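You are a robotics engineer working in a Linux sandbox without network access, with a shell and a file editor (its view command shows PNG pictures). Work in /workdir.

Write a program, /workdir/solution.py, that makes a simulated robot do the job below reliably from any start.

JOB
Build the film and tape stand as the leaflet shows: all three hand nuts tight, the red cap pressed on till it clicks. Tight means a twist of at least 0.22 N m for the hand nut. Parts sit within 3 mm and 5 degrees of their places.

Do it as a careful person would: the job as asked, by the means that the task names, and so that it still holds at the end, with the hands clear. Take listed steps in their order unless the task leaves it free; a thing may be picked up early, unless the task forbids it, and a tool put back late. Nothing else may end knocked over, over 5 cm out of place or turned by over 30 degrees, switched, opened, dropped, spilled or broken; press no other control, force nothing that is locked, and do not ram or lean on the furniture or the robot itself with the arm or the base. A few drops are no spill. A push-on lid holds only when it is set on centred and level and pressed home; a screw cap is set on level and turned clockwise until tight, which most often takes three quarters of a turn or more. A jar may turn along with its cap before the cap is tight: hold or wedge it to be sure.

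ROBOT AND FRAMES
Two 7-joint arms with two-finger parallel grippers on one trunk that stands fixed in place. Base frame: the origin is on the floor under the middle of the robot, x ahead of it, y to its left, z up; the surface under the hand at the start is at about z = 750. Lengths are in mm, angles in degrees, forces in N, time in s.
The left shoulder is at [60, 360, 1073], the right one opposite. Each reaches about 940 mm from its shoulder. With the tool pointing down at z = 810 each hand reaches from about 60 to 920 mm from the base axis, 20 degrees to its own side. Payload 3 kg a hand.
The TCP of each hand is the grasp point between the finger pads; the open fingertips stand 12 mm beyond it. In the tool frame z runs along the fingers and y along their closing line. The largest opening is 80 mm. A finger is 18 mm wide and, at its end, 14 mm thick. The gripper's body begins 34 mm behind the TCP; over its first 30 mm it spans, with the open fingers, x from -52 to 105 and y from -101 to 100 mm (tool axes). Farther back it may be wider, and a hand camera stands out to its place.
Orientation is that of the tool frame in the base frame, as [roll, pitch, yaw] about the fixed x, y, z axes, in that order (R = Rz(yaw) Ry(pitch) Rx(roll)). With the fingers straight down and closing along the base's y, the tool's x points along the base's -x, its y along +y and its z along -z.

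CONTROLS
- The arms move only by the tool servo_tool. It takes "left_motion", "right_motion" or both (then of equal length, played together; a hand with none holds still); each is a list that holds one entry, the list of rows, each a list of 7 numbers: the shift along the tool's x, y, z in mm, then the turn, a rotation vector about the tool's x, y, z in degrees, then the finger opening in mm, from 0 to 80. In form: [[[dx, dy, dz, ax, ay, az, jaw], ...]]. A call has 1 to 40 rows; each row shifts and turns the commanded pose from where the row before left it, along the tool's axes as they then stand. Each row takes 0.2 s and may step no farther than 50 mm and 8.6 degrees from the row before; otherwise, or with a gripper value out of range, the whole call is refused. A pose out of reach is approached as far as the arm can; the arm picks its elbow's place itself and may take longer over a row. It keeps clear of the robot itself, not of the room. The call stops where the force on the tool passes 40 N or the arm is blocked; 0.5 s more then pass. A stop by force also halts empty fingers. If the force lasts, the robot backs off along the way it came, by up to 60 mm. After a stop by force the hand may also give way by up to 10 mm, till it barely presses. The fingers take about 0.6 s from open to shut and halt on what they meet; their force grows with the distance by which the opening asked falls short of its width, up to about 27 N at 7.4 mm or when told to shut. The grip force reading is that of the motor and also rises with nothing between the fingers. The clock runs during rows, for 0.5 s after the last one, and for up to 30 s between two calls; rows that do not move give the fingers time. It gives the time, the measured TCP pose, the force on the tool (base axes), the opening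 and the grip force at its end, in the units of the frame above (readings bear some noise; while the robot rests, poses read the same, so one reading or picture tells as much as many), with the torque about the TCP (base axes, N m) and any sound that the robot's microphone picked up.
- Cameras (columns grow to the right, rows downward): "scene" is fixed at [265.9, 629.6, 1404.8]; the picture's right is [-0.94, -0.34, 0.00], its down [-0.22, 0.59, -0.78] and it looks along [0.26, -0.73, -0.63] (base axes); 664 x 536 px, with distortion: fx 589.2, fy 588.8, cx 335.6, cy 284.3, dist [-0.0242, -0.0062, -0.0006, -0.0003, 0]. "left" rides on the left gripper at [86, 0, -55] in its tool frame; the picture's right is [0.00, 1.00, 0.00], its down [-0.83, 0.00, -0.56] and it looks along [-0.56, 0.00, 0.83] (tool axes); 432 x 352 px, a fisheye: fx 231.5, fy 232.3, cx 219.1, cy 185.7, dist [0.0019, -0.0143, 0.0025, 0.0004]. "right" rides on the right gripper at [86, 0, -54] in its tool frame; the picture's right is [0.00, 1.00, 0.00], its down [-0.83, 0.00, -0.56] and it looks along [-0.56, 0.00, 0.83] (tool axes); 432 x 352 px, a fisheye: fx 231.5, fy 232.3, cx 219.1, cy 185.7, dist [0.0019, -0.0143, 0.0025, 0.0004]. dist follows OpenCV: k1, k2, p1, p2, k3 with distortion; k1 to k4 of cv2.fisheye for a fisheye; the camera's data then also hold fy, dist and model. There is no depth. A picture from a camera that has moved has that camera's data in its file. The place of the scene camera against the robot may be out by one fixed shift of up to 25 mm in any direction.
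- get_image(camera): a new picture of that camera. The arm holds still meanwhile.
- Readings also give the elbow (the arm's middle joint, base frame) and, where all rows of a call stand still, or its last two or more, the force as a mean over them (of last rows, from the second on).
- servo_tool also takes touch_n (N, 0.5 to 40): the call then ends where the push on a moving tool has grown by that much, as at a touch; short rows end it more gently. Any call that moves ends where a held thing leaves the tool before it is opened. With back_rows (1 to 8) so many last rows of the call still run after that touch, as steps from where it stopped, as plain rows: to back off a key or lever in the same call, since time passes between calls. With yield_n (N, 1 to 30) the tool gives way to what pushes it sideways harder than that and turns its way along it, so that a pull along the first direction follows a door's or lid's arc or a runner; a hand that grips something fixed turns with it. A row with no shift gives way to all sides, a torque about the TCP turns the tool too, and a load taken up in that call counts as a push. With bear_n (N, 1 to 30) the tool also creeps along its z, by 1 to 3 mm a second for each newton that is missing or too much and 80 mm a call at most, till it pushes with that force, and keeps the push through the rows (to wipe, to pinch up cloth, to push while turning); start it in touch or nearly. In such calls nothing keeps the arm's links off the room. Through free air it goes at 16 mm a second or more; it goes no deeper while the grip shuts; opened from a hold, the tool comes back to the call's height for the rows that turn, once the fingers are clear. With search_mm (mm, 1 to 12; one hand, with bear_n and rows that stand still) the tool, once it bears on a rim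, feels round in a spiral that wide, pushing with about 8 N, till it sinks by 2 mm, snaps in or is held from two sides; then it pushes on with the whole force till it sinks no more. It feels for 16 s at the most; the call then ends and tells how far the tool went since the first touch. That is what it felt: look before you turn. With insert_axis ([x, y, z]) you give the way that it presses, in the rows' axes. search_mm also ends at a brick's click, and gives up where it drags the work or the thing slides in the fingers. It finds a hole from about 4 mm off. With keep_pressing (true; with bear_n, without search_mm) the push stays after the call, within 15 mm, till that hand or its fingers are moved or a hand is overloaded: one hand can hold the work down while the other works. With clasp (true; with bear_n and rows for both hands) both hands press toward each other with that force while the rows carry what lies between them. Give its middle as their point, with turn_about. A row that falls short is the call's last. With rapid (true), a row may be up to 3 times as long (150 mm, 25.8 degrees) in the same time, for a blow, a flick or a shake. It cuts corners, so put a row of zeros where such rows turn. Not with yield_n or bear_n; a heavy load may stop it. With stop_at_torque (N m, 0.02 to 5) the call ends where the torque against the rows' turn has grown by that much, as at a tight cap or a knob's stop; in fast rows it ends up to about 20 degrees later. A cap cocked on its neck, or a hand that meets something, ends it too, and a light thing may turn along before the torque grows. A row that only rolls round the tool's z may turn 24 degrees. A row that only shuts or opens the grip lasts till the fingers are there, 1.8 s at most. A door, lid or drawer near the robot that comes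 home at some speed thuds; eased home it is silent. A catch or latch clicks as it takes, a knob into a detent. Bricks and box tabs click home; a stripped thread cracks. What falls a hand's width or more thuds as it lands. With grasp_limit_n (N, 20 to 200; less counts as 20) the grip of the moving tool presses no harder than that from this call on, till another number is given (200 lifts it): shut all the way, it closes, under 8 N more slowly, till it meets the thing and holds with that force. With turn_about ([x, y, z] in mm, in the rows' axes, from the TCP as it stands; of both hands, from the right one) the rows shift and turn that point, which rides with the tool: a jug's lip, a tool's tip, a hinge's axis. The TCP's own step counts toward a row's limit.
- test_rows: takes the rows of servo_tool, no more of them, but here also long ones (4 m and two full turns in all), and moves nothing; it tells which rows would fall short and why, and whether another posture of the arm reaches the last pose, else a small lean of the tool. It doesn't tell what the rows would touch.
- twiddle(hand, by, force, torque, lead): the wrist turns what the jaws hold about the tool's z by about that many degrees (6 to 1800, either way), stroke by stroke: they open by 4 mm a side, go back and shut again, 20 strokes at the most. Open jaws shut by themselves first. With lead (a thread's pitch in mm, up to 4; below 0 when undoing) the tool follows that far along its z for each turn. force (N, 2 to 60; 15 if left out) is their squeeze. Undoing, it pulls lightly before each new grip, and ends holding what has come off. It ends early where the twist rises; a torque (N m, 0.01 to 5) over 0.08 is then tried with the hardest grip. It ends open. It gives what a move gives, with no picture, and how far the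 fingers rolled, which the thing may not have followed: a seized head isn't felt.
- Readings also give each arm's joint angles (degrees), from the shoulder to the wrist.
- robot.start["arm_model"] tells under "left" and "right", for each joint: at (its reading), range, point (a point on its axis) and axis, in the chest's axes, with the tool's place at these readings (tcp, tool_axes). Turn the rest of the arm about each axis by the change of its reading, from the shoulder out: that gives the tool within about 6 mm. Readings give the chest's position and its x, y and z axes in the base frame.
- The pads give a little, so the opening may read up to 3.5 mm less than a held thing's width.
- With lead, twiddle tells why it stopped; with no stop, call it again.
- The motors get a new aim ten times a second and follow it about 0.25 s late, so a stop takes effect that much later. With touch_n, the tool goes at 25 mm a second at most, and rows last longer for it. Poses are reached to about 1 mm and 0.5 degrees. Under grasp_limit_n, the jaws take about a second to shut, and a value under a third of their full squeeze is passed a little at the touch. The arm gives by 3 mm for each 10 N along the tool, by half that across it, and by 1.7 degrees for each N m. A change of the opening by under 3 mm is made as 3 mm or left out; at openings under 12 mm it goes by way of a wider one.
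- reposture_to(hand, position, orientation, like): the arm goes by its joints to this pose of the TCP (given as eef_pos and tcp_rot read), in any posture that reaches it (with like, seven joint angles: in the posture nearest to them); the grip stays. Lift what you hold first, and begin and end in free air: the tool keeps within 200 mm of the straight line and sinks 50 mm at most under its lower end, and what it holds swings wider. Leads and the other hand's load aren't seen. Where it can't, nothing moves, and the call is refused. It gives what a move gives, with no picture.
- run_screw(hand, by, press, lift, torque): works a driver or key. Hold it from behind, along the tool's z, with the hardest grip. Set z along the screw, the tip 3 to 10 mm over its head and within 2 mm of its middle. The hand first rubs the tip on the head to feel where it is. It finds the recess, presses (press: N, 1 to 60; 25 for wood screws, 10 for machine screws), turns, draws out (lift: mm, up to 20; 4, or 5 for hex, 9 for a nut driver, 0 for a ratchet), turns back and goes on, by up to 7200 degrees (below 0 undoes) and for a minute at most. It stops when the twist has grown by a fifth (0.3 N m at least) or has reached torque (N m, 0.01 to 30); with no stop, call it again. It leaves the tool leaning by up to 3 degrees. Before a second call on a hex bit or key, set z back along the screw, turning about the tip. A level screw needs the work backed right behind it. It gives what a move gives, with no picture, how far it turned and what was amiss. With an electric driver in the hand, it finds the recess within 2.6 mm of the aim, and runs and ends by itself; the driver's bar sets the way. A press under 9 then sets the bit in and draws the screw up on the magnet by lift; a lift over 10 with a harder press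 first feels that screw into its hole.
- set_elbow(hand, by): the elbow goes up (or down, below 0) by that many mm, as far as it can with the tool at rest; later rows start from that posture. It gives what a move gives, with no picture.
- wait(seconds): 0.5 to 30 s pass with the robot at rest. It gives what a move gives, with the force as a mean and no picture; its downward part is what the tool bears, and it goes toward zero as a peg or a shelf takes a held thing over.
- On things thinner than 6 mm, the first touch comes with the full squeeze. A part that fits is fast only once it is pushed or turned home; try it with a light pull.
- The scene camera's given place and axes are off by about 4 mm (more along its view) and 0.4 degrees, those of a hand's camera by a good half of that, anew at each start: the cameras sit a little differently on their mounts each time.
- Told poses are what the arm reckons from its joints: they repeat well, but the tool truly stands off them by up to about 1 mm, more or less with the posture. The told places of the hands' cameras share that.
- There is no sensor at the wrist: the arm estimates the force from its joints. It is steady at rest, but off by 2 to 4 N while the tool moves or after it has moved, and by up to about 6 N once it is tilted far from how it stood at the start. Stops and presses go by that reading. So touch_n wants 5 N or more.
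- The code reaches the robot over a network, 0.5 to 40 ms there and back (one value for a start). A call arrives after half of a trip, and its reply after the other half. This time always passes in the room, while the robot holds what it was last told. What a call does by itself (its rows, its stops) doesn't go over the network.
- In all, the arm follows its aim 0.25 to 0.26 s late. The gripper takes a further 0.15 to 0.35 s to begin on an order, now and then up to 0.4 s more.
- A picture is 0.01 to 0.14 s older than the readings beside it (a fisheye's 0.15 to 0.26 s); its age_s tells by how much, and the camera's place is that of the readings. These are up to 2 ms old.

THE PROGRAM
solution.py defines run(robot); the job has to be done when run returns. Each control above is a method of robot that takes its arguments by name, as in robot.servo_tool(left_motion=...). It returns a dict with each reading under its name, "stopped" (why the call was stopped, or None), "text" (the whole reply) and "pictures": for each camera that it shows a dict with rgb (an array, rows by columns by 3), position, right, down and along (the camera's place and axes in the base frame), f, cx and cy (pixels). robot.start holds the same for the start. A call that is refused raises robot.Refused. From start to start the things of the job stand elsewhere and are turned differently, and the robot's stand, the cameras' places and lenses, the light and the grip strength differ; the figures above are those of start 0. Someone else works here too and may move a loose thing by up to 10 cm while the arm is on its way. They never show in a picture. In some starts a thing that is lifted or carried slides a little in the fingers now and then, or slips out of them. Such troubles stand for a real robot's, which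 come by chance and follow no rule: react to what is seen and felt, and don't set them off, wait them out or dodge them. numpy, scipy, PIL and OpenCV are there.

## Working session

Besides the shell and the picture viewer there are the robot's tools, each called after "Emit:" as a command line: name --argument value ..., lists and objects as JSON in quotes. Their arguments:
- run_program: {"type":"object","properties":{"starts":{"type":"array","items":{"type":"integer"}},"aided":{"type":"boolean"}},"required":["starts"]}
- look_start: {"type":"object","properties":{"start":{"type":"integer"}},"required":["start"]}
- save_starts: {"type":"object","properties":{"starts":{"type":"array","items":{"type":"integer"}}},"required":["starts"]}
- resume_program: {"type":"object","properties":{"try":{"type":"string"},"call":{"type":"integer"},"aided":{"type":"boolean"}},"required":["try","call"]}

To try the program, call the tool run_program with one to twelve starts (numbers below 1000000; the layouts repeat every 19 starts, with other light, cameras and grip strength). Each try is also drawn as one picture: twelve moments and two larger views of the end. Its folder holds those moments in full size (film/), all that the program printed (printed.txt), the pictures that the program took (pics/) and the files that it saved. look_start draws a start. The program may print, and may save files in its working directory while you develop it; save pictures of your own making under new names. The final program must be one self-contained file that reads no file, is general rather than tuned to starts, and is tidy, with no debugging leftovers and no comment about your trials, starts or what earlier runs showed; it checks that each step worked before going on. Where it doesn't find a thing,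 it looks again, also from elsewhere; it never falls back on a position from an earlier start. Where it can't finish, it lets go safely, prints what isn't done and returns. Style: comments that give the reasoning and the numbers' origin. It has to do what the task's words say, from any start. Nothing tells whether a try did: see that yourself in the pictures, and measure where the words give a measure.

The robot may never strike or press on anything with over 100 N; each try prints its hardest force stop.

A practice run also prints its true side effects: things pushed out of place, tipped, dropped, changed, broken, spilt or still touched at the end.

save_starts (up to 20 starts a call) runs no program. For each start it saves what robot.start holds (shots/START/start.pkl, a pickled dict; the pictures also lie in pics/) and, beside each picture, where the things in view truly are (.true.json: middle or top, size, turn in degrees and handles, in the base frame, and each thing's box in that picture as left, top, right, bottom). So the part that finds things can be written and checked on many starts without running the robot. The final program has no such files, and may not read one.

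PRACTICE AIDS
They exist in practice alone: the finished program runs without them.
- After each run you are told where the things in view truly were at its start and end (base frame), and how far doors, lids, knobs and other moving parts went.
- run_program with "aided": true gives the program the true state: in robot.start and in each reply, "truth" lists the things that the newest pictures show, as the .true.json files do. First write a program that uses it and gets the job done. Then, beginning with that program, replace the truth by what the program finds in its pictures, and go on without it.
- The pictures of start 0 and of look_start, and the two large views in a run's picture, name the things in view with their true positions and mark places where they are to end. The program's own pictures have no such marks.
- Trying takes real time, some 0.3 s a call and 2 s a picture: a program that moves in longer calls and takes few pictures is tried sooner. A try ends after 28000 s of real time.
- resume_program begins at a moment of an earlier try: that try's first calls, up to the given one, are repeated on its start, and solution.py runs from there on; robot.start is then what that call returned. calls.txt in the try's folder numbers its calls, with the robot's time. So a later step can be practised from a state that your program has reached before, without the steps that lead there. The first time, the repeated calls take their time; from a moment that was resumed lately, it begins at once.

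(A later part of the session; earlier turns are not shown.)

Emit:
run_program --starts '[57,58,59,60,61,62,63,64,65,66,67,75]'

```text
start 57: the program ran to its end; ended at 1107 s after 343 calls; force stops 0; side effects: none; picture: runs/031_start57/film.png
truly, at the start (base frame, mm): tape hub middle [494.0, 114.0, 782.0], turned 17.0 degrees; clear tape roll middle [643.0, 255.0, 780.0], turned -136.0 degrees; cover disc middle [513.0, -385.0, 765.0], turned -90.0 degrees; tape hub middle [468.0, 262.0, 782.0], turned 77.0 degrees; red tape roll middle [668.0, 96.0, 780.0], turned -90.0 degrees; cover disc middle [513.0, -509.0, 765.0], turned -90.0 degrees; brake pad middle [826.0, -410.0, 754.0], turned 131.0 degrees; film seat middle [809.0, -505.0, 760.0], turned 152.0 degrees; black film roll middle [665.0, -583.0, 804.0], turned -39.0 degrees; film cone middle [623.0, -358.0, 772.0], turned -90.0 degrees; brass spacer middle [696.0, -146.0, 763.0], turned 25.0 degrees; film guide middle [713.0, -440.0, 806.0], turned -90.0 degrees; pin cap middle [644.0, -158.0, 764.0], turned -131.0 degrees; hand nut middle [633.0, 5.0, 764.0], turned -90.0 degrees; hand nut middle [661.0, -236.0, 764.0], turned 102.0 degrees; hand nut middle [706.0, -50.0, 764.0], turned 162.0 degrees
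truly, at the end (base frame, mm): tape hub middle [522.0, -25.0, 792.0], turned 11.0 degrees; clear tape roll middle [523.0, -25.0, 793.0], turned -133.0 degrees; cover disc middle [523.0, -137.0, 828.0], turned -74.0 degrees; red tape roll middle [522.0, -136.0, 793.0], turned -113.0 degrees; cover disc middle [522.0, -25.0, 828.0], turned -69.0 degrees; film seat middle [537.0, -268.0, 784.0], turned 152.0 degrees; black film roll middle [537.0, -268.0, 829.0], turned -41.0 degrees; film cone middle [537.0, -268.0, 881.0], turned -89.0 degrees; brass spacer middle [536.0, -268.0, 905.0], turned 28.0 degrees; film guide middle [483.0, -218.0, 816.0], turned -138.0 degrees; pin cap middle [483.0, -218.0, 875.0], turned -132.0 degrees; hand nut middle [537.0, -268.0, 920.0], turned -110.0 degrees; hand nut middle [522.0, -25.0, 846.0], turned 91.0 degrees; hand nut middle [522.0, -137.0, 846.0], turned 56.0 degrees; stand base middle [522.0, -140.0, 841.0], turned -90.0 degrees; stand board middle [598.0, -140.0, 764.0], turned -90.0 degrees
[16] END t 1107.3 calls 343 pics 94 cpu 43

start 58: the program ran to its end; ended at 1149 s after 365 calls; force stops 1, the hardest at 40 N; side effects: none; picture: runs/031_start58/film.png
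truly, at the start (base frame, mm): tape hub middle [493.0, 206.0, 782.0], turned -170.0 degrees; clear tape roll middle [730.0, 335.0, 780.0], turned -88.0 degrees; cover disc middle [468.0, -286.0, 763.0], turned -68.0 degrees; tape hub middle [491.0, 345.0, 782.0], turned -58.0 degrees; red tape roll middle [718.0, 196.0, 780.0], turned -90.0 degrees; cover disc middle [563.0, -409.0, 765.0], turned -90.0 degrees; brake pad middle [760.0, -265.0, 760.0], turned -90.0 degrees; film seat middle [880.0, -357.0, 760.0], turned 73.0 degrees; black film roll middle [665.0, -454.0, 806.0], turned -159.0 degrees; film cone middle [703.0, -175.0, 772.0], turned 89.0 degrees; brass spacer middle [675.0, 57.0, 763.0], turned 80.0 degrees; film guide middle [763.0, -340.0, 806.0], turned -90.0 degrees; pin cap middle [755.0, -140.0, 764.0], turned 13.0 degrees; hand nut middle [733.0, 76.0, 764.0], turned 76.0 degrees; hand nut middle [692.0, -45.0, 764.0], turned 80.0 degrees; hand nut middle [687.0, -102.0, 764.0], turned 133.0 degrees
truly, at the end (base frame, mm): clear tape roll middle [573.0, 73.0, 793.0], turned -82.0 degrees; cover disc middle [573.0, -37.0, 828.0], turned -111.0 degrees; red tape roll middle [572.0, -37.0, 793.0], turned 175.0 degrees; cover disc middle [573.0, 75.0, 828.0], turned -108.0 degrees; brake pad middle [588.0, -168.0, 770.0], turned -66.0 degrees; film seat middle [588.0, -169.0, 784.0], turned 75.0 degrees; black film roll middle [588.0, -169.0, 829.0], turned -163.0 degrees; film cone middle [587.0, -168.0, 881.0], turned 97.0 degrees; brass spacer middle [587.0, -168.0, 905.0], turned 40.0 degrees; film guide middle [533.0, -119.0, 816.0], turned -35.0 degrees; pin cap middle [533.0, -118.0, 875.0], turned -10.0 degrees; hand nut middle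 [573.0, -37.0, 846.0], turned 23.0 degrees; hand nut middle [573.0, 75.0, 846.0], turned 71.0 degrees; hand nut middle [587.0, -168.0, 920.0], turned 118.0 degrees; teal t-shirt middle [371.0, -636.0, 787.0], its own corners (two of the hem, then the upper outer ends) [[370.0, -716.0, 752.0], [359.0, -642.0, 751.0], [464.0, -587.0, 751.0], [288.0, -690.0, 751.0]], the middle of its top edge [384.0, -552.0, 755.0], 19% lying open; washcloth middle [580.0, -598.0, 772.0], its own corners [[569.0, -646.0, 753.0], [641.0, -558.0, 753.0], [546.0, -577.0, 789.0], [487.0, -668.0, 753.0]], 28% lying open
[16] END t 1149.5 calls 365 pics 102 cpu 49

start 59: the program ran to its end; ended at 1110 s after 362 calls; force stops 0; side effects: none; picture: runs/031_start59/film.png
truly, at the start (base frame, mm): tape hub middle [584.0, 320.0, 782.0], turned 12.0 degrees; clear tape roll middle [768.0, 378.0, 780.0], turned -90.0 degrees; cover disc middle [522.0, -226.0, 763.0], turned -3.0 degrees; tape hub middle [569.0, 456.0, 781.0], turned 26.0 degrees; red tape roll middle [768.0, 246.0, 780.0], turned -90.0 degrees; cover disc middle [613.0, -359.0, 765.0], turned -90.0 degrees; brake pad middle [851.0, -372.0, 759.0], turned 91.0 degrees; film seat middle [733.0, -295.0, 766.0], turned -90.0 degrees; black film roll middle [739.0, -398.0, 806.0], turned 172.0 degrees; film cone middle [723.0, -208.0, 772.0], turned -90.0 degrees; brass spacer middle [769.0, -137.0, 763.0], turned 44.0 degrees; film guide middle [813.0, -290.0, 806.0], turned -90.0 degrees; pin cap middle [791.0, -87.0, 764.0], turned -161.0 degrees; hand nut middle [802.0, 37.0, 764.0], turned -159.0 degrees; hand nut middle [765.0, -39.0, 764.0], turned -134.0 degrees; hand nut middle [797.0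, 120.0, 764.0], turned 15.0 degrees
truly, at the end (base frame, mm): clear tape roll middle [623.0, 126.0, 793.0], turned -93.0 degrees; cover disc middle [623.0, 13.0, 828.0], turned -68.0 degrees; red tape roll middle [623.0, 12.0, 793.0], turned -174.0 degrees; cover disc middle [622.0, 126.0, 828.0], turned -71.0 degrees; film seat middle [637.0, -117.0, 784.0], turned -93.0 degrees; black film roll middle [636.0, -117.0, 829.0], turned 177.0 degrees; film cone middle [637.0, -118.0, 881.0], turned -89.0 degrees; brass spacer middle [637.0, -118.0, 905.0], turned 28.0 degrees; film guide middle [582.0, -67.0, 816.0], turned -34.0 degrees; pin cap middle [583.0, -68.0, 875.0], turned -152.0 degrees; hand nut middle [637.0, -118.0, 920.0], turned -166.0 degrees; hand nut middle [622.0, 13.0, 846.0], turned -159.0 degrees; hand nut middle [622.0, 125.0, 846.0], turned -11.0 degrees; teal t-shirt middle [421.0, -586.0, 787.0], its own corners (two of the hem, then the upper outer ends) [[421.0, -666.0, 752.0], [410.0, -592.0, 751.0], [515.0, -537.0, 751.0], [339.0, -640.0, 751.0]], the middle of its top edge [434.0, -502.0, 755.0], 19% lying open; washcloth middle [630.0, -548.0, 772.0], its own corners [[619.0, -596.0, 753.0], [691.0, -508.0, 753.0], [596.0, -527.0, 789.0], [537.0, -618.0, 753.0]], 28% lying open
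[16] END t 1109.8 calls 362 pics 99 cpu 42

start 60: the program ran to its end; ended at 472 s after 281 calls; force stops 0; side effects: none; picture: runs/031_start60/film.png
truly, at the start (base frame, mm): tape hub middle [573.0, 150.0, 782.0], turned -90.0 degrees; clear tape roll middle [806.0, 303.0, 779.0], turned -5.0 degrees; cover disc middle [563.0, -335.0, 765.0], turned -90.0 degrees; tape hub middle [535.0, 324.0, 782.0], turned -49.0 degrees; red tape roll middle [713.0, 162.0, 780.0], turned 159.0 degrees; cover disc middle [563.0, -459.0, 765.0], turned -90.0 degrees; brake pad middle [872.0, -444.0, 754.0], turned -107.0 degrees; film seat middle [686.0, -429.0, 766.0], turned 170.0 degrees; black film roll middle [706.0, -517.0, 806.0], turned 15.0 degrees; film cone middle [684.0, -303.0, 772.0], turned -173.0 degrees; brass spacer middle [692.0, -154.0, 763.0], turned -29.0 degrees; film guide middle [763.0, -390.0, 806.0], turned -90.0 degrees; pin cap middle [756.0, 0.0, 764.0], turned -162.0 degrees; hand nut middle [686.0, -18.0, 764.0], turned 45.0 degrees; hand nut middle [674.0, 45.0, 764.0], turned 179.0 degrees; hand nut middle [724.0, -101.0, 764.0], turned 28.0 degrees
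truly, at the end (base frame, mm): tape hub middle [573.0, 24.0, 792.0], turned -85.0 degrees; clear tape roll middle [574.0, 24.0, 793.0], turned -27.0 degrees; cover disc middle [573.0, -87.0, 828.0], turned 169.0 degrees; tape hub middle [573.0, -87.0, 792.0], turned -22.0 degrees; red tape roll middle [573.0, -87.0, 793.0], turned -173.0 degrees; cover disc middle [572.0, 25.0, 828.0], turned -105.0 degrees; brake pad middle [588.0, -218.0, 770.0], turned -117.0 degrees; film seat middle [587.0, -218.0, 784.0], turned -146.0 degrees; black film roll middle [587.0, -218.0, 829.0], turned 11.0 degrees; film cone middle [587.0, -218.0, 881.0], turned -165.0 degrees; brass spacer middle [692.0, -154.0, 763.0], turned -29.0 degrees; film guide middle [533.0, -168.0, 816.0], turned -95.0 degrees; pin cap middle [756.0, 0.0, 764.0], turned -162.0 degrees; hand nut middle [686.0, -18.0, 764.0], turned 45.0 degrees; hand nut middle [674.0, 45.0, 764.0], turned 179.0 degrees; hand nut middle [724.0, -101.0, 764.0], turned 28.0 degrees
[11] the left hand did not get through: out of reach
[11] the left hand did not get through: out of reach
[11] the left hand did not get through: out of reach
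[11] the left hand did not get through: out of reach
[11] the left hand did not get through: out of reach
[11] the left hand did not get through: out of reach
[11] the left hand did not get through: out of reach
[11] stopped, as the pin cap is not home on its post; not done:
[11] END t 472.4 calls 281 pics 73 cpu 28

start 61: the program ran to its end; ended at 621 s after 329 calls; force stops 0; side effects: none; picture: runs/031_start61/film.png
truly, at the start (base frame, mm): tape hub middle [523.0, 200.0, 782.0], turned -90.0 degrees; clear tape roll middle [721.0, 335.0, 780.0], turned -21.0 degrees; cover disc middle [513.0, -285.0, 765.0], turned -90.0 degrees; tape hub middle [454.0, 400.0, 781.0], turned 78.0 degrees; red tape roll middle [685.0, 194.0, 780.0], turned -171.0 degrees; cover disc middle [513.0, -409.0, 765.0], turned -90.0 degrees; brake pad middle [653.0, -339.0, 760.0], turned 17.0 degrees; film seat middle [737.0, -412.0, 766.0], turned -9.0 degrees; black film roll middle [612.0, -463.0, 806.0], turned 62.0 degrees; film cone middle [623.0, -258.0, 772.0], turned -90.0 degrees; brass spacer middle [661.0, -11.0, 763.0], turned -103.0 degrees; film guide middle [713.0, -340.0, 806.0], turned -90.0 degrees; pin cap middle [718.0, -150.0, 764.0], turned -40.0 degrees; hand nut middle [709.0, -16.0, 764.0], turned 133.0 degrees; hand nut middle [714.0, -83.0, 764.0], turned 127.0 degrees; hand nut middle [630.0, -162.0, 764.0], turned -107.0 degrees
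truly, at the end (base frame, mm): tape hub middle [523.0, 200.0, 782.0], turned -90.0 degrees; clear tape roll middle [721.0, 335.0, 780.0], turned -21.0 degrees; cover disc middle [513.0, -285.0, 765.0], turned -90.0 degrees; tape hub middle [454.0, 400.0, 781.0], turned 78.0 degrees; red tape roll middle [685.0, 194.0, 780.0], turned -171.0 degrees; cover disc middle [513.0, -409.0, 765.0], turned -90.0 degrees; brake pad middle [506.0, -133.0, 770.0], turned 58.0 degrees; film seat middle [737.0, -412.0, 766.0], turned -9.0 degrees; black film roll middle [612.0, -463.0, 806.0], turned 62.0 degrees; film cone middle [623.0, -258.0, 772.0], turned -90.0 degrees; brass spacer middle [661.0, -11.0, 763.0], turned -103.0 degrees; film guide middle [713.0, -340.0, 806.0], turned -90.0 degrees; pin cap middle [718.0, -150.0, 764.0], turned -40.0 degrees; hand nut middle [709.0, -16.0, 764.0], turned 133.0 degrees; hand nut middle [714.0, -83.0, 764.0], turned 127.0 degrees; hand nut middle [630.0, -162.0, 764.0], turned -107.0 degrees
[0] a brake pad is lost
[0] a brake pad is lost
[0] a brake pad is lost
[0] a brake pad is lost
[0] a brake pad is lost
[0] a brake pad is lost
[0] stopped, as the brake pad is not home on its post; not done:
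[0] END t 620.7 calls 329 pics 139 cpu 120

start 62: the program ran to its end; ended at 1093 s after 353 calls; force stops 1, the hardest at 40 N; side effects: none; picture: runs/031_start62/film.png
truly, at the start (base frame, mm): tape hub middle [417.0, 121.0, 780.0], turned -46.0 degrees; clear tape roll middle [681.0, 241.0, 780.0], turned -68.0 degrees; cover disc middle [513.0, -385.0, 765.0], turned -90.0 degrees; tape hub middle [480.0, 294.0, 782.0], turned -150.0 degrees; red tape roll middle [668.0, 96.0, 780.0], turned -90.0 degrees; cover disc middle [513.0, -509.0, 765.0], turned -90.0 degrees; brake pad middle [710.0, -365.0, 760.0], turned -90.0 degrees; film seat middle [786.0, -502.0, 760.0], turned -24.0 degrees; black film roll middle [608.0, -545.0, 806.0], turned -84.0 degrees; film cone middle [623.0, -358.0, 772.0], turned -90.0 degrees; brass spacer middle [703.0, -306.0, 763.0], turned -54.0 degrees; film guide middle [713.0, -440.0, 806.0], turned -90.0 degrees; pin cap middle [709.0, -169.0, 764.0], turned 127.0 degrees; hand nut middle [690.0, -246.0, 764.0], turned -51.0 degrees; hand nut middle [709.0, -64.0, 764.0], turned -44.0 degrees; hand nut middle [680.0, 8.0, 764.0], turned -86.0 degrees
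truly, at the end (base frame, mm): clear tape roll middle [521.0, -24.0, 793.0], turned -66.0 degrees; cover disc middle [523.0, -136.0, 828.0], turned -82.0 degrees; red tape roll middle [521.0, -136.0, 793.0], turned -165.0 degrees; cover disc middle [522.0, -25.0, 828.0], turned -72.0 degrees; brake pad middle [537.0, -268.0, 770.0], turned -72.0 degrees; film seat middle [537.0, -267.0, 784.0], turned -22.0 degrees; black film roll middle [537.0, -268.0, 829.0], turned -86.0 degrees; film cone middle [537.0, -268.0, 881.0], turned -83.0 degrees; brass spacer middle [538.0, -268.0, 905.0], turned -54.0 degrees; film guide middle [482.0, -218.0, 816.0], turned -132.0 degrees; pin cap middle [483.0, -218.0, 875.0], turned 118.0 degrees; hand nut middle [522.0, -137.0, 846.0], turned -5.0 degrees; hand nut middle [537.0, -268.0, 920.0], turned -68.0 degrees; hand nut middle [522.0, -25.0, 846.0], turned -107.0 degrees; teal t-shirt middle [321.0, -736.0, 787.0], its own corners (two of the hem, then the upper outer ends) [[321.0, -816.0, 752.0], [310.0, -742.0, 751.0], [415.0, -687.0, 751.0], [239.0, -790.0, 751.0]], the middle of its top edge [334.0, -652.0, 755.0], 19% lying open; washcloth middle [530.0, -698.0, 772.0], its own corners [[519.0, -746.0, 753.0], [591.0, -658.0, 753.0], [496.0, -677.0, 789.0], [437.0, -768.0, 753.0]], 28% lying open
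[10] the film cone has slipped out of the fingers
[16] END t 1093.3 calls 353 pics 98 cpu 38

start 63: the program ran to its end; ended at 1113 s after 359 calls; force stops 0; side effects: none; picture: runs/031_start63/film.png
truly, at the start (base frame, mm): tape hub middle [476.0, 307.0, 782.0], turned -26.0 degrees; clear tape roll middle [652.0, 454.0, 780.0], turned -76.0 degrees; cover disc middle [502.0, -181.0, 765.0], turned -177.0 degrees; tape hub middle [502.0, 464.0, 782.0], turned -60.0 degrees; red tape roll middle [656.0, 302.0, 780.0], turned 15.0 degrees; cover disc middle [513.0, -309.0, 765.0], turned -90.0 degrees; brake pad middle [811.0, -283.0, 754.0], turned -175.0 degrees; film seat middle [614.0, -249.0, 766.0], turned -175.0 degrees; black film roll middle [626.0, -354.0, 806.0], turned -114.0 degrees; film cone middle [623.0, -158.0, 772.0], turned -90.0 degrees; brass spacer middle [629.0, 1.0, 763.0], turned 56.0 degrees; film guide middle [713.0, -240.0, 806.0], turned -90.0 degrees; pin cap middle [621.0, 168.0, 764.0], turned -19.0 degrees; hand nut middle [690.0, 136.0, 764.0], turned 33.0 degrees; hand nut middle [672.0, 66.0, 764.0], turned 172.0 degrees; hand nut middle [717.0, -22.0, 764.0], turned 159.0 degrees
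truly, at the end (base frame, mm): tape hub middle [523.0, 175.0, 792.0], turned -39.0 degrees; clear tape roll middle [524.0, 175.0, 793.0], turned -74.0 degrees; cover disc middle [522.0, 63.0, 828.0], turned 98.0 degrees; red tape roll middle [521.0, 63.0, 793.0], turned -75.0 degrees; cover disc middle [522.0, 175.0, 828.0], turned -110.0 degrees; brake pad middle [537.0, -67.0, 770.0], turned 133.0 degrees; film seat middle [537.0, -68.0, 784.0], turned -163.0 degrees; black film roll middle [537.0, -68.0, 829.0], turned -116.0 degrees; film cone middle [537.0, -68.0, 881.0], turned -87.0 degrees; brass spacer middle [537.0, -68.0, 905.0], turned 66.0 degrees; film guide middle [482.0, -18.0, 816.0], turned -36.0 degrees; pin cap middle [483.0, -18.0, 875.0], turned -19.0 degrees; hand nut middle [522.0, 175.0, 846.0], turned 22.0 degrees; hand nut middle [523.0, 63.0, 846.0], turned 154.0 degrees; hand nut middle [537.0, -68.0, 920.0], turned 137.0 degrees; teal t-shirt middle [321.0, -536.0, 787.0], its own corners (two of the hem, then the upper outer ends) [[321.0, -616.0, 752.0], [310.0, -542.0, 751.0], [415.0, -487.0, 751.0], [239.0, -590.0, 751.0]], the middle of its top edge [334.0, -452.0, 755.0], 19% lying open
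[16] END t 1112.6 calls 359 pics 99 cpu 47

start 64: the program ran to its end; ended at 1197 s after 410 calls; force stops 0; side effects: none; picture: runs/031_start64/film.png
truly, at the start (base frame, mm): tape hub middle [594.0, 304.0, 782.0], turned -25.0 degrees; clear tape roll middle [739.0, 399.0, 780.0], turned 88.0 degrees; cover disc middle [516.0, -234.0, 763.0], turned -162.0 degrees; tape hub middle [586.0, 439.0, 782.0], turned -115.0 degrees; red tape roll middle [768.0, 246.0, 780.0], turned -90.0 degrees; cover disc middle [611.0, -384.0, 765.0], turned 71.0 degrees; brake pad middle [901.0, -259.0, 754.0], turned 94.0 degrees; film seat middle [844.0, -372.0, 766.0], turned 32.0 degrees; black film roll middle [725.0, -384.0, 806.0], turned 105.0 degrees; film cone middle [723.0, -208.0, 772.0], turned -90.0 degrees; brass spacer middle [760.0, -34.0, 763.0], turned -162.0 degrees; film guide middle [813.0, -290.0, 806.0], turned -90.0 degrees; pin cap middle [776.0, -105.0, 764.0], turned -127.0 degrees; hand nut middle [820.0, 61.0, 764.0], turned -26.0 degrees; hand nut middle [779.0, 139.0, 764.0], turned -90.0 degrees; hand nut middle [715.0, 2.0, 764.0], turned 87.0 degrees
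truly, at the end (base frame, mm): clear tape roll middle [623.0, 125.0, 793.0], turned 82.0 degrees; cover disc middle [622.0, 14.0, 828.0], turned 152.0 degrees; red tape roll middle [623.0, 13.0, 793.0], turned -58.0 degrees; cover disc middle [623.0, 125.0, 828.0], turned 49.0 degrees; brake pad middle [637.0, -118.0, 770.0], turned 82.0 degrees; film seat middle [637.0, -118.0, 784.0], turned 34.0 degrees; black film roll middle [637.0, -118.0, 829.0], turned 108.0 degrees; film cone middle [637.0, -118.0, 881.0], turned -90.0 degrees; brass spacer middle [637.0, -118.0, 905.0], turned -172.0 degrees; film guide middle [583.0, -68.0, 816.0], turned -45.0 degrees; pin cap middle [583.0, -68.0, 875.0], turned -106.0 degrees; hand nut middle [623.0, 125.0, 846.0], turned -43.0 degrees; hand nut middle [623.0, 13.0, 846.0], turned -130.0 degrees; hand nut middle [637.0, -118.0, 920.0], turned 49.0 degrees; teal t-shirt middle [421.0, -586.0, 787.0], its own corners (two of the hem, then the upper outer ends) [[421.0, -666.0, 752.0], [410.0, -592.0, 751.0], [515.0, -537.0, 751.0], [339.0, -640.0, 751.0]], the middle of its top edge [434.0, -502.0, 755.0], 19% lying open; washcloth middle [630.0, -548.0, 772.0], its own corners [[619.0, -596.0, 753.0], [691.0, -508.0, 753.0], [596.0, -527.0, 789.0], [537.0, -618.0, 753.0]], 28% lying open
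[15] the hand nut is no longer where it was
[16] END t 1196.6 calls 410 pics 114 cpu 57

start 65: the program ran to its end; ended at 816 s after 469 calls; force stops 0; side effects: none; picture: runs/031_start65/film.png
truly, at the start (base frame, mm): tape hub middle [623.0, 200.0, 782.0], turned -90.0 degrees; clear tape roll middle [732.0, 349.0, 780.0], turned -166.0 degrees; cover disc middle [613.0, -285.0, 765.0], turned -90.0 degrees; tape hub middle [526.0, 325.0, 781.0], turned -58.0 degrees; red tape roll middle [768.0, 196.0, 780.0], turned -90.0 degrees; cover disc middle [613.0, -409.0, 765.0], turned -90.0 degrees; brake pad middle [940.0, -326.0, 754.0], turned 131.0 degrees; film seat middle [733.0, -345.0, 766.0], turned -90.0 degrees; black film roll middle [752.0, -465.0, 806.0], turned 77.0 degrees; film cone middle [723.0, -258.0, 772.0], turned -90.0 degrees; brass spacer middle [764.0, -164.0, 763.0], turned -7.0 degrees; film guide middle [813.0, -340.0, 806.0], turned -90.0 degrees; pin cap middle [714.0, 16.0, 764.0], turned -25.0 degrees; hand nut middle [757.0, 110.0, 764.0], turned 159.0 degrees; hand nut middle [766.0, -14.0, 764.0], turned -80.0 degrees; hand nut middle [820.0, -51.0, 764.0], turned -90.0 degrees
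truly, at the end (base frame, mm): tape hub middle [624.0, 75.0, 792.0], turned -79.0 degrees; clear tape roll middle [624.0, 74.0, 793.0], turned -171.0 degrees; cover disc middle [613.0, -285.0, 765.0], turned -90.0 degrees; tape hub middle [624.0, -37.0, 792.0], turned -42.0 degrees; red tape roll middle [623.0, -37.0, 793.0], turned -70.0 degrees; cover disc middle [613.0, -409.0, 765.0], turned -90.0 degrees; film seat middle [637.0, -168.0, 784.0], turned -94.0 degrees; black film roll middle [458.0, -83.0, 778.0], turned 157.0 degrees; film cone middle [723.0, -258.0, 772.0], turned -90.0 degrees; brass spacer middle [764.0, -164.0, 763.0], turned -7.0 degrees; film guide middle [425.0, -318.0, 800.0], turned -86.0 degrees; pin cap middle [714.0, 16.0, 764.0], turned -25.0 degrees; hand nut middle [757.0, 110.0, 764.0], turned 159.0 degrees; hand nut middle [766.0, -14.0, 764.0], turned -80.0 degrees; hand nut middle [820.0, -51.0, 764.0], turned -90.0 degrees; stand leaflet middle [952.0, -40.0, 883.0], turned -90.0 degrees
[6] the right hand did not get through: stopped in row 5 (right hand): the held thing left the tool; the commanded pose is now the measured one
[6] a black film roll is lost
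[6] a black film roll is lost
[6] a black film roll is lost
[6] a black film roll is lost
[6] a black film roll is lost
[6] a black film roll is lost
[6] stopped, as the black film roll is not home on its post; not done:
[6] END t 816.4 calls 469 pics 174 cpu 70

start 66: the program ran to its end; ended at 622 s after 334 calls; force stops 0; side effects: none; picture: runs/031_start66/film.png
truly, at the start (base frame, mm): tape hub middle [523.0, 150.0, 782.0], turned -90.0 degrees; clear tape roll middle [723.0, 293.0, 780.0], turned 40.0 degrees; cover disc middle [513.0, -335.0, 765.0], turned -90.0 degrees; tape hub middle [489.0, 328.0, 782.0], turned 45.0 degrees; red tape roll middle [668.0, 146.0, 780.0], turned -90.0 degrees; cover disc middle [513.0, -459.0, 765.0], turned -90.0 degrees; brake pad middle [710.0, -315.0, 760.0], turned -90.0 degrees; film seat middle [813.0, -439.0, 760.0], turned -156.0 degrees; black film roll middle [652.0, -500.0, 806.0], turned 13.0 degrees; film cone middle [703.0, -93.0, 772.0], turned 159.0 degrees; brass spacer middle [703.0, -196.0, 763.0], turned -94.0 degrees; film guide middle [713.0, -390.0, 806.0], turned -90.0 degrees; pin cap middle [643.0, -85.0, 764.0], turned -103.0 degrees; hand nut middle [637.0, 34.0, 764.0], turned 61.0 degrees; hand nut middle [694.0, 7.0, 764.0], turned 71.0 degrees; hand nut middle [623.0, -230.0, 764.0], turned 19.0 degrees
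truly, at the end (base frame, mm): tape hub middle [523.0, 150.0, 782.0], turned -90.0 degrees; clear tape roll middle [723.0, 293.0, 780.0], turned 40.0 degrees; cover disc middle [513.0, -335.0, 765.0], turned -90.0 degrees; tape hub middle [459.0, 27.0, 784.0], turned 71.0 degrees; red tape roll middle [668.0, 146.0, 780.0], turned -90.0 degrees; cover disc middle [513.0, -459.0, 765.0], turned -90.0 degrees; brake pad middle [537.0, -218.0, 770.0], turned -77.0 degrees; film seat middle [813.0, -439.0, 760.0], turned -156.0 degrees; black film roll middle [652.0, -500.0, 806.0], turned 13.0 degrees; film cone middle [703.0, -93.0, 772.0], turned 159.0 degrees; brass spacer middle [703.0, -196.0, 763.0], turned -94.0 degrees; film guide middle [713.0, -390.0, 806.0], turned -90.0 degrees; pin cap middle [643.0, -85.0, 764.0], turned -103.0 degrees; hand nut middle [637.0, 34.0, 764.0], turned 61.0 degrees; hand nut middle [694.0, 7.0, 764.0], turned 71.0 degrees; hand nut middle [623.0, -230.0, 764.0], turned 19.0 degrees
[1] the left hand did not get through: stopped in row 14 (left hand): the held thing left the tool; the commanded pose is now the measured one
[1] a tape hub is lost
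[1] a tape hub is lost
[1] a tape hub is lost
[1] a tape hub is lost
[1] a tape hub is lost
[1] a tape hub is lost
[1] stopped, as the tape hub is not home on its post; not done:
[1] END t 622.1 calls 334 pics 139 cpu 108

start 67: the program ran to its end; ended at 1198 s after 416 calls; force stops 0; side effects: none; picture: runs/031_start67/film.png
truly, at the start (base frame, mm): tape hub middle [477.0, 210.0, 782.0], turned -89.0 degrees; clear tape roll middle [706.0, 355.0, 780.0], turned -149.0 degrees; cover disc middle [513.0, -285.0, 765.0], turned -90.0 degrees; tape hub middle [529.0, 355.0, 782.0], turned -19.0 degrees; red tape roll middle [646.0, 205.0, 780.0], turned -89.0 degrees; cover disc middle [514.0, -447.0, 765.0], turned 108.0 degrees; brake pad middle [763.0, -410.0, 758.0], turned -83.0 degrees; film seat middle [633.0, -345.0, 766.0], turned -90.0 degrees; black film roll middle [658.0, -432.0, 806.0], turned -90.0 degrees; film cone middle [623.0, -258.0, 772.0], turned -90.0 degrees; brass spacer middle [669.0, 117.0, 763.0], turned -147.0 degrees; film guide middle [713.0, -340.0, 806.0], turned -90.0 degrees; pin cap middle [647.0, -124.0, 764.0], turned -104.0 degrees; hand nut middle [717.0, 28.0, 764.0], turned 180.0 degrees; hand nut middle [643.0, 45.0, 764.0], turned 26.0 degrees; hand nut middle [708.0, -45.0, 764.0], turned -40.0 degrees
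truly, at the end (base frame, mm): clear tape roll middle [524.0, 76.0, 793.0], turned -149.0 degrees; cover disc middle [523.0, -37.0, 828.0], turned -179.0 degrees; red tape roll middle [522.0, -37.0, 793.0], turned -59.0 degrees; cover disc middle [523.0, 75.0, 828.0], turned 94.0 degrees; film seat middle [537.0, -168.0, 784.0], turned -90.0 degrees; black film roll middle [538.0, -168.0, 829.0], turned -93.0 degrees; film cone middle [537.0, -168.0, 881.0], turned -88.0 degrees; brass spacer middle [536.0, -168.0, 905.0], turned -159.0 degrees; film guide middle [483.0, -118.0, 816.0], turned -40.0 degrees; pin cap middle [483.0, -118.0, 875.0], turned -91.0 degrees; hand nut middle [537.0, -168.0, 920.0], turned 163.0 degrees; hand nut middle [523.0, -37.0, 846.0], turned 31.0 degrees; hand nut middle [522.0, 75.0, 846.0], turned -57.0 degrees; teal t-shirt middle [321.0, -636.0, 787.0], its own corners (two of the hem, then the upper outer ends) [[320.0, -716.0, 752.0], [309.0, -642.0, 751.0], [414.0, -587.0, 751.0], [238.0, -690.0, 751.0]], the middle of its top edge [334.0, -552.0, 755.0], 19% lying open; washcloth middle [530.0, -598.0, 772.0], its own corners [[519.0, -646.0, 753.0], [591.0, -558.0, 753.0], [496.0, -577.0, 789.0], [437.0, -668.0, 753.0]], 28% lying open
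[0] the brake pad does not go on its post
[16] END t 1197.5 calls 416 pics 117 cpu 59

start 75: the program ran to its end; ended at 1120 s after 383 calls; force stops 0; side effects: none; picture: runs/031_start75/film.png
truly, at the start (base frame, mm): tape hub middle [523.0, 200.0, 782.0], turned -90.0 degrees; clear tape roll middle [757.0, 349.0, 779.0], turned 103.0 degrees; cover disc middle [513.0, -285.0, 765.0], turned -90.0 degrees; tape hub middle [508.0, 384.0, 782.0], turned 104.0 degrees; red tape roll middle [668.0, 196.0, 780.0], turned -90.0 degrees; cover disc middle [513.0, -409.0, 765.0], turned -90.0 degrees; brake pad middle [824.0, -346.0, 754.0], turned 65.0 degrees; film seat middle [627.0, -271.0, 766.0], turned 61.0 degrees; black film roll middle [763.0, -434.0, 804.0], turned 145.0 degrees; film cone middle [708.0, -112.0, 772.0], turned -74.0 degrees; brass spacer middle [616.0, -44.0, 763.0], turned 150.0 degrees; film guide middle [713.0, -340.0, 806.0], turned -90.0 degrees; pin cap middle [722.0, -27.0, 764.0], turned 18.0 degrees; hand nut middle [675.0, -26.0, 764.0], turned -14.0 degrees; hand nut middle [662.0, 93.0, 764.0], turned -97.0 degrees; hand nut middle [637.0, -183.0, 764.0], turned -143.0 degrees
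truly, at the end (base frame, mm): clear tape roll middle [521.0, 75.0, 793.0], turned 104.0 degrees; cover disc middle [522.0, -36.0, 828.0], turned -180.0 degrees; red tape roll middle [522.0, -37.0, 793.0], turned -63.0 degrees; cover disc middle [521.0, 75.0, 828.0], turned -104.0 degrees; brake pad middle [537.0, -168.0, 770.0], turned 61.0 degrees; film seat middle [536.0, -167.0, 784.0], turned 64.0 degrees; black film roll middle [536.0, -167.0, 829.0], turned 141.0 degrees; film cone middle [536.0, -168.0, 881.0], turned -75.0 degrees; brass spacer middle [536.0, -167.0, 905.0], turned 127.0 degrees; film guide middle [482.0, -118.0, 816.0], turned -40.0 degrees; pin cap middle [482.0, -118.0, 875.0], turned 11.0 degrees; hand nut middle [521.0, 75.0, 846.0], turned -29.0 degrees; hand nut middle [522.0, -37.0, 846.0], turned -108.0 degrees; hand nut middle [537.0, -168.0, 920.0], turned -155.0 degrees; teal t-shirt middle [321.0, -636.0, 787.0], its own corners (two of the hem, then the upper outer ends) [[321.0, -716.0, 752.0], [310.0, -642.0, 751.0], [415.0, -587.0, 751.0], [239.0, -690.0, 751.0]], the middle of its top edge [334.0, -552.0, 755.0], 19% lying open; washcloth middle [530.0, -598.0, 772.0], its own corners [[519.0, -646.0, 753.0], [591.0, -558.0, 753.0], [496.0, -577.0, 789.0], [437.0, -668.0, 753.0]], 28% lying open
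[16] END t 1120.0 calls 383 pics 106 cpu 57
```

```bash
cd /workdir
cat dev/lg; W=200 dev/lg 031_start60 11 11 | head -20; echo; W=200 dev/lg 031_start61 0 0 | head -30
```

```text
#!/bin/bash
sed -e 's/ose now lies on the row.*/ T/' -e 's/d from two sides.*/ TWO/' -e 's/ng left the tool.*/ LEFT/' /workdir/runs/$1/log.txt | cut -c1-${W:-150} | awk -v a="^STEP ${2:-0} " -v b="^STEP ${3:-99} " 'BEGIN{p=(a=="^STEP 0 ")} $0~a{p=1} $0~b{p=0} p'

BEGIN [523.2 -38.7 766.4  -0.1] [array([-0.1,  0.1, -3. , -0. , -0.1, -0. ]), array([ 0.9, -1.6,  4.5,  0. , -0.1, -0.1])] [758.1 -39.6   0.   27.6] 16 c 40
```

```bash
cd /workdir && W=200 dev/lg 031_start65 6 6 | head -14; echo; W=200 dev/lg 031_start66 1 1 | head -14; echo;  W=200 dev/lg 031_start62 10 10; echo; W=200 dev/lg 031_start67 0 0
```

```text
BEGIN [522.3 -41.2 765.6  -0.3] [array([-0.5,  1.7,  3. ,  0.3, -0.1,  0. ]), array([ 1.3,  1.2, -7.5,  0.2, -0.2, -0. ])] [757.4 -41.2  -0.1  27.9] 16 c 40
```

```bash
cd /workdir && W=200 dev/lg 031_start60 11 12 | head -12; echo; W=200 dev/lg 031_start61 0 1 | head -24;  W=200 dev/lg 031_start65 6 7 | head -12; echo; W=200 dev/lg 031_start66 1 2 | head -12; echo;  W=170 dev/lg 031_start62 10 11; echo; W=170 dev/lg 031_start67 0 1
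```

```text
STEP 11 pin cap pin t=433 c246 cpu=27 resume@245
the left hand did not get through: out of reach
    l t=446 c252 jaw [ 634.   119.2 1069.4] y8 F[ 0.1 -0.3  0. ] w39.8 g0.0  
    l t=447 c253 jaw [ 634.   119.2 1069.3] y8 F[ 0.1 -0.3 -0.1] w39.8 g0.0  
the left hand did not get through: out of reach
    l t=451 c257 jaw [ 634.   119.1 1069.4] y8 F[ 0.1 -0.3  0. ] w79.8 g0.0  
    l t=452 c258 jaw [ 634.1  119.2 1069.4] y8 F[ 0.1 -0.3  0. ] w79.8 g0.0  
the left hand did not get through: out of reach
    l t=455 c262 jaw [ 634.1  119.2 1069.4] y8 F[ 0.1 -0.3 -0.1] w79.8 g0.0  
    l t=456 c263 jaw [ 634.1  119.2 1069.4] y8 F[ 0.  -0.4  0. ] w79.8 g0.1  
the left hand did not get through: out of reach
    l t=460 c267 jaw [ 634.1  119.2 1069.4] y8 F[ 0.1 -0.3  0. ] w79.8 g0.1  

BEGIN [523.2 -38.7 766.4  -0.1] [array([-0.1,  0.1, -3. , -0. , -0.1, -0. ]), array([ 0.9, -1.6,  4.5,  0. , -0.1, -0.1])] [758.1 -39.6   0.   27.6] 16 c 40
STEP 0 brake pad film t=58 c40 cpu=7 resume@39
  grip v19 right brake pad m=[ 653.4 -337.6  760.1] ax=[-0.  0.] r=1.23 tcp=[ 653.4 -337.6  770.9] yaw=131 lean=[-10.5  -9.3] spare=226
    r t=75 c44 touch [ 653.6 -337.5  770.6] y132 F[ 0.9 -0.8  1.1] w69.0 g0.2  
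    r t=77 c45 jaw [ 653.5 -337.4  770.8] y132 F[ 0.8 -0.6  0.7] w40.3 g12.0  
  load v20 foot=[-3.8 -0.7 14. ] ax=[13.6  0. ] r=0.66
  load v21 foot=[-3.9 -0.9 13.7] ax=[13.6  0. ] r=0.63
    r t=86 c51 touch [314.  -39.3 764.2] y136 F[ 0.3 -0.8  0.2] w37.9 g16.9  T
    r t=88 c52 jaw [314.  -39.4 764.1] y136 F[ 0.  -0.4  0.8] w68.9 g0.0  
SETDOWN brake pad m=[314.2 -38.3 754. ] ax=[ 0.  -0.1] r=0.00
  grip v22 right brake pad m=[314.9 -38.9 754.1] ax=[-0.  0.] r=0.00 tcp=[314.9 -38.9 763.1] yaw=138 lean=[ 0. -0.] spare=378
    r t=94 c57 touch [314.6 -38.8 763.5] y138 F[0.5 0.3 0.7] w68.9 g0.0  
    r t=95 c58 jaw [314.6 -38.8 763.7] y138 F[0.8 0.3 0.6] w39.9 g12.0  
  load v23 foot=[-0.1 -0.9 12.8] ax=[-0.1  0.1] r=0.69
  load v24 foot=[-0.2 -1.1 13. ] ax=[-0.1  0. ] r=0.77
  base v24 [522.5 -37.7 765.9  -0.4] 
    r t=105 c65 touch [ 533.7 -167.8  939.4] y141 F[0.6 1.1 0.6] w37.9 g16.7  T
    r t=108 c67 touch [ 538.1 -162.3  939.3] y141 F[0.1 0.8 1.2] w37.9 g16.7  T
    r t=111 c69 touch [ 535.6 -164.   939.1] y141 F[-0.2  0.6  1.8] w37.9 g16.7  T
    r t=119 c70 search [ 531.  -162.4  935.4] y140 F[ 2.1 -0.1 -0.6] w37.8 g16.4  TWO
    r t=120 c71 jaw [ 531.  -162.4  935.4] y140 F[ 2.   0.1 -0.7] w53.8 g0.1  thud
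  base v25 [523.2 -37.5 766.   -0.5] 
  base v26 [523.5 -38.6 766.1  -0. ] 
  base v27 [523.3 -37.7 766.   -0.3] 
STEP 6 black film roll film t=354 c198 cpu=24 resume@197
  grip v58 right black film roll m=[ 410.8 -198.5  799.7] ax=[-0. -0.] r=0.00 tcp=[ 410.8 -198.5  851. ] yaw=-5 lean=[ 0. -0.] spare=417
    r t=365 c203 touch [ 411.4 -198.5  850.4] y-5 F[-1.8  0.6 -0.3] w76.8 g0.0  
    r t=367 c204 jaw [ 411.4 -198.5  850.4] y-5 F[-1.7  0.6 -0.2] w55.4 g36.8  
  load v59 foot=[  0.5  -0.3 100.5] ax=[0.1 0.2] r=1.00
    r t=370 c207 move [ 423.7 -196.7 1040.5] y-5 F[-1.1  2.8 -1. ] w0.0 g27.5  LEFT
the right hand did not get through: stopped in row 5 (right hand): the held thi LEFT
    r t=371 c208 jaw [ 424.1 -197.1 1040.2] y-5 F[-0.3  2.6 -1.6] w0.0 g27.3  
    r t=373 c209 jaw [ 424.2 -197.1 1040.2] y-5 F[-0.3  2.6 -1.6] w70.8 g0.0  
  base v60 [624.7 -40.  766.   -0.3] 
  base v61 [624.7 -40.1 765.9  -0.4] 
  base v62 [625.  -40.2 765.9  -0.5] 

STEP 1 tape hub fragile t=112 c64 cpu=9 resume@63
  grip v23 left tape hub m=[489.1 328.7 782.5] ax=[0. 0.] r=1.11 tcp=[489.1 328.7 810. ] yaw=3 lean=[ 0. -0.] spare=369
    l t=124 c69 touch [488.7 328.9 809.9] y4 F[-2.3 -0.1 -1.9] w44.0 g0.0  
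    l t=125 c70 jaw [488.6 328.9 809.9] y4 F[-2.6 -0.1 -2.2] w21.1 g43.8  
  load v24 foot=[-0.6 -0.4 53.6] ax=[0.1 0.3] r=1.01
    l t=130 c73 move [521.7 -87.5 918.3] y27 F[ 0.4 -1.5 -1.1] w0.0 g32.7  LEFT
the left hand did not get through: stopped in row 14 (left hand): the held thi LEFT
    l t=131 c74 jaw [522.  -87.3 918.2] y27 F[ 0.3 -1.4 -1.2] w0.0 g31.9  
    l t=133 c75 jaw [522.  -87.4 918.2] y27 F[ 0.4 -1.5 -1.1] w37.9 g0.0  
  base v25 [524.7 -89.2 765.9   0.2] 
  base v26 [524.5 -89.  766.    0.2] 
  base v27 [524.  -89.1 766.    0.1] 

STEP 10 film cone film t=371 c209 cpu=23 resume@208
  grip v62 right film cone m=[ 623.  -359.3  771.6] ax=[-0.  0.] r=1.18 tcp=[ 623.  -359.3  787.1] yaw=-9 lean=[ 0. -0.] spare=235
    r t=378 c213 touch [ 622.5 -359.4  787.1] y-9 F[ 0.8 -1.3  2.5] w42.0 g0.2  
    r t=380 c214 jaw [ 622.7 -360.   787.4] y-9 F[1.1 0.  3.2] w21.2 g24.2  
    r t=381 c215 move [ 622.9 -360.2  837.9] y-9 F[ 0.  -1.1 -1. ] w0.0 g18.7  LEFT
the film cone has slipped out of the fingers
    r t=382 c216 jaw [ 623.  -360.2  837.8] y-9 F[ 0.4 -1.3 -1.1] w0.0 g18.6  
    r t=384 c217 jaw [ 623.  -360.2  837.8] y-9 F[ 0.3 -1.2 -1.2] w36.0 g0.1  
  base v63 [ 522.4 -141.4  766.     0.3] 
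  base v64 [ 521.7 -141.1  766.1    0.3] 
  base v65 [ 522.3 -140.5  765.9    0.2] 
RISE None
SURVEY 6 of 6 [] 
    [('film cone', 622, -362, 772), ('hand nut', 689, -247, 763), ('hand nut', 679, 7, 763), ('hand nut', 708, -65, 763), ('brass spacer', 702, -307, 763), ('pin cap', 70
  grip v72 right film cone m=[ 622.7 -362.   772. ] ax=[-0.  0.] r=1.19 tcp=[ 622.7 -362.   787.5] yaw=2 lean=[ 0. -0.] spare=235
    r t=424 c242 touch [ 622.7 -361.9  787.6] y2 F[ 0.  -2.1  0.9] w42.0 g0.0  after the stop); the commanded pose is now the measured one 
    r t=425 c243 jaw [ 622.5 -361.8  787.5] y2 F[-0.2 -1.8  0.6] w21.2 g24.2  
  load v73 foot=[-0.1 -1.1 31.5] ax=[-0.2  0. ] r=0.88
  load v74 foot=[-0.3 -1.2 31.3] ax=[-0.2  0. ] r=0.92
  base v74 [ 522.5 -141.2  765.9    0.3] 
    r t=432 c249 touch [ 537.4 -267.7  956.3] y2 F[ 0.3 -1.   0.9] w21.4 g24.1  T
  load v75 foot=[-0.4 -1.3 31.3] ax=[-0.2 -0. ] r=0.97
  base v75 [ 522.4 -141.3  766.     0.3] 
    r t=455 c251 search [ 536.7 -268.7  896. ] y2 F[ 0.7 -0.8  7.2] w21.4 g24.1  
    r t=457 c252 jaw [ 536.6 -268.8  896.2] y2 F[ 0.7 -0.3 -0.1] w36.4 g0.1  
  base v76 [ 522.3 -141.5  766.     0.4] 
RISE -1.4

BEGIN [522.3 -41.2 765.6  -0.3] [array([-0.5,  1.7,  3. ,  0.3, -0.1,  0. ]), array([ 1.3,  1.2, -7.5,  0.2, -0.2, -0. ])] [757.4 -41.2  -0.1  27.9] 16 c 40
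STEP 0 brake pad film t=60 c40 cpu=8 resume@39
  grip v19 right brake pad m=[ 761.8 -412.1  756.7] ax=[ 8.7 -0. ] r=1.14 tcp=[ 763.1 -412.1  765.6] yaw=146 lean=[0.  8.8] spare=60
    r t=77 c44 touch [ 763.7 -412.6  767.8] y146 F[ 0.4 -0.9  0.9] w69.1 g0.0  T
    r t=79 c45 jaw [ 763.7 -412.6  767.9] y146 F[ 0.2 -0.9  0.4] w39.6 g15.3  
  load v20 foot=[-0.3  1.1 15. ] ax=[ 0.2 -0.3] r=0.86
  load v21 foot=[-0.3  1.3 14.8] ax=[ 0.2 -0.3] r=0.77
  base v21 [522.8 -41.7 765.8  -0.6] 
    r t=89 c52 touch [ 535.7 -172.5  939.8] y151 F[-0.3  0.3  0.6] w38.4 g15.8  T
    r t=92 c54 touch [ 539.3 -164.9  939.1] y151 F[0.5 0.4 0.7] w38.4 g16.2  T
  load v22 foot=[-0.3  1.2 14.4] ax=[ 0.2 -0.4] r=0.75
  base v22 [523.1 -41.5 765.9  -0.6] 
    r t=99 c60 touch [ 535.6 -172.3  939.2] y151 F[-0.5  0.   0. ] w38.4 g15.9  T
    r t=103 c62 touch [ 539.2 -165.1  938.4] y151 F[ 0.7 -0.1  1.7] w38.4 g16.3  T
  load v23 foot=[-0.4  1.2 14.7] ax=[ 0.2 -0.4] r=0.75
  base v23 [523.1 -41.6 765.9  -0.6] 
    r t=110 c68 touch [ 535.6 -172.1  939.4] y151 F[ 0.8 -1.1  0.2] w38.4 g15.9  T
    r t=114 c70 touch [ 539.9 -165.9  938.7] y151 F[ 0.  -1.3  0.6] w38.4 g16.6  T
  load v24 foot=[-0.4  1.1 14.6] ax=[ 0.2 -0.5] r=0.73
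  base v24 [523.  -41.7 765.9  -0.6] 
    r t=121 c76 touch [ 535.3 -171.9  939.2] y151 F[ 0.1 -0.2  0.8] w38.4 g16.2  T
    r t=125 c78 touch [ 539.6 -166.   938.7] y151 F[ 0.3 -1.4  0.6] w38.4 g16.3  T
the brake pad does not go on its post
    r t=127 c80 jaw [ 539.3 -166.3  955.6] y151 F[-0.7 -0.2 -0.2] w38.4 g16.1  
  load v25 foot=[-0.5  1.2 14.1] ax=[ 0.2 -0.5] r=0.67
    r t=133 c84 touch [315.1 -39.1 763.1] y158 F[ 0.1 -1.1  1.4] w38.4 g15.9  T
    r t=135 c85 jaw [315.1 -39.1 763.2] y158 F[0.8 0.  0.7] w69.1 g0.1  
SETDOWN brake pad m=[314.3 -39.9 753. ] ax=[-0.2  0.1] r=0.00
  base v26 [523.3 -41.5 765.9  -0.4] 
  base v27 [522.8 -40.8 765.8  -0.3] 
  base v28 [522.7 -40.7 766.   -0.4] 
RISE None
SURVEY 16 of 16 [] 
    [('red tape roll', 646, 205, 779), ('cover disc', 513, -448, 764), ('tape hub', 478, 210, 781), ('tape hub', 529, 355, 782), ('cover disc', 512, -285, 764), ('black f
  grip v45 right brake pad m=[313.3 -40.3 752.6] ax=[-0.  0.] r=1.24 tcp=[313.3 -40.3 761.6] yaw=107 lean=[ 0. -0.] spare=380
    r t=231 c132 touch [313.4 -39.9 762.6] y106 F[-0.5 -0.7  4.3] w69.1 g0.1  
    r t=233 c133 jaw [314.1 -39.8 762.7] y106 F[0.  0.5 2.4] w39.6 g14.8  
  load v46 foot=[ 0.2  1.2 14.2] ax=[-0.1 -0. ] r=0.76
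  load v47 foot=[ 0.   1.3 13.7] ax=[-0.2  0. ] r=0.75
  base v47 [522.7 -40.9 765.9  -0.8] 
    r t=243 c140 touch [ 534.  -170.   938.3] y108 F[-0.2 -0.6  0.3] w38.9 g16.2  T
    r t=246 c142 touch [ 540.2 -168.   938.3] y109 F[ 0.5 -0.6  0.6] w38.9 g16.3  T
    r t=250 c144 touch [ 537.8 -168.5  937.8] y108 F[ 0.7  0.3 -0.1] w38.9 g16.3  T
    r t=254 c145 search [ 537.3 -168.5  919.1] y108 F[ 0.3 -0.7  0.9] w38.9 g16.0  TWO
    r t=256 c146 jaw [ 537.3 -168.5  919.1] y108 F[-0.1 -0.7  0. ] w54.0 g0.0  thud
  base v48 [522.8 -40.8 765.9  -0.7] 
RISE -0.8
```

```bash
cd /workdir && ls runs/031_start65 | head -30; sed -n 204,212p runs/031_start65/calls.txt | cut -c1-420; echo; sed -n 70,77p runs/031_start66/calls.txt | cut -c1-420; echo; sed -n 244,254p runs/031_start60/calls.txt | cut -c1-420;  W=170 dev/lg 031_start60 10 11
```

```text
calls.txt
film
film.png
log.txt
overview.pkl
pics
printed.txt
solution.py
state109.pkl
state128.pkl
state145.pkl
state166.pkl
state182.pkl
state197.pkl
state39.pkl
views.pkl
204 366.6 s servo_tool
205 368.3 s servo_tool
206 368.3 s get_image
207 369.9 s servo_tool
208 371.0 s servo_tool
209 372.8 s servo_tool
210 373.5 s servo_tool
211 376.1 s servo_tool
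212 376.1 s get_image

70 125.2 s servo_tool
71 126.9 s servo_tool
72 126.9 s get_image
73 130.2 s servo_tool
74 131.3 s servo_tool
75 133.1 s servo_tool
76 134.2 s servo_tool
77 136.5 s servo_tool

244 430.5 s servo_tool
245 432.8 s servo_tool
246 432.8 s get_image
247 437.9 s servo_tool
248 437.9 s get_image
249 440.2 s servo_tool
250 443.7 s servo_tool
251 444.4 s servo_tool
252 445.5 s servo_tool
253 446.6 s servo_tool
254 447.3 s servo_tool
STEP 10 film cone film t=401 c226 cpu=25 resume@225
  grip v66 right film cone m=[ 686.  -302.3  773.5] ax=[0. 0.] r=1.17 tcp=[ 686.  -302.3  789. ] yaw=-78 lean=[ 0. -0.] spare=170
    r t=408 c230 touch [ 687.  -302.8  788.6] y-78 F[-1.8  0.3  0.2] w42.0 g0.0  
    r t=410 c231 jaw [ 686.9 -302.9  788.6] y-78 F[-1.3  0.4  0.7] w21.2 g31.0  
  load v67 foot=[ 0.7  1.9 30.8] ax=[ 0.1 -0. ] r=0.85
  load v68 foot=[ 0.6  2.1 31.1] ax=[ 0.1 -0. ] r=0.89
  base v68 [575.6 -88.7 766.   -0.6] 
    r t=416 c237 touch [ 588.7 -218.5  957.7] y-68 F[ 0.2 -1.3  0.8] w21.2 g31.1  T
  load v69 foot=[ 0.4  2.1 30.9] ax=[0.1 0. ] r=0.93
  base v69 [575.5 -88.7 766.1  -0.6] 
    r t=421 c239 search [ 587.2 -217.6  938.6] y-68 F[-0.8  0.5 -0.4] w21.2 g31.3  TWO
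    r t=422 c240 touch [ 587.3 -217.5  938.6] y-68 F[-0.5  0.8 -0.7] w21.2 g30.6  T
  load v70 foot=[ 0.3  1.8 31. ] ax=[0.1 0. ] r=0.95
  base v70 [575.4 -88.9 766.1  -0.5] 
    r t=428 c242 search [ 587.6 -218.   896.7] y-68 F[ 0.2 -0.9  1.1] w21.2 g31.1  TWO
    r t=429 c243 jaw [ 587.6 -218.   896.7] y-68 F[ 0.3 -0.9  0.9] w36.0 g0.0  
  base v71 [575.  -88.8 766.1  -0.4] 
RISE 0.1
```

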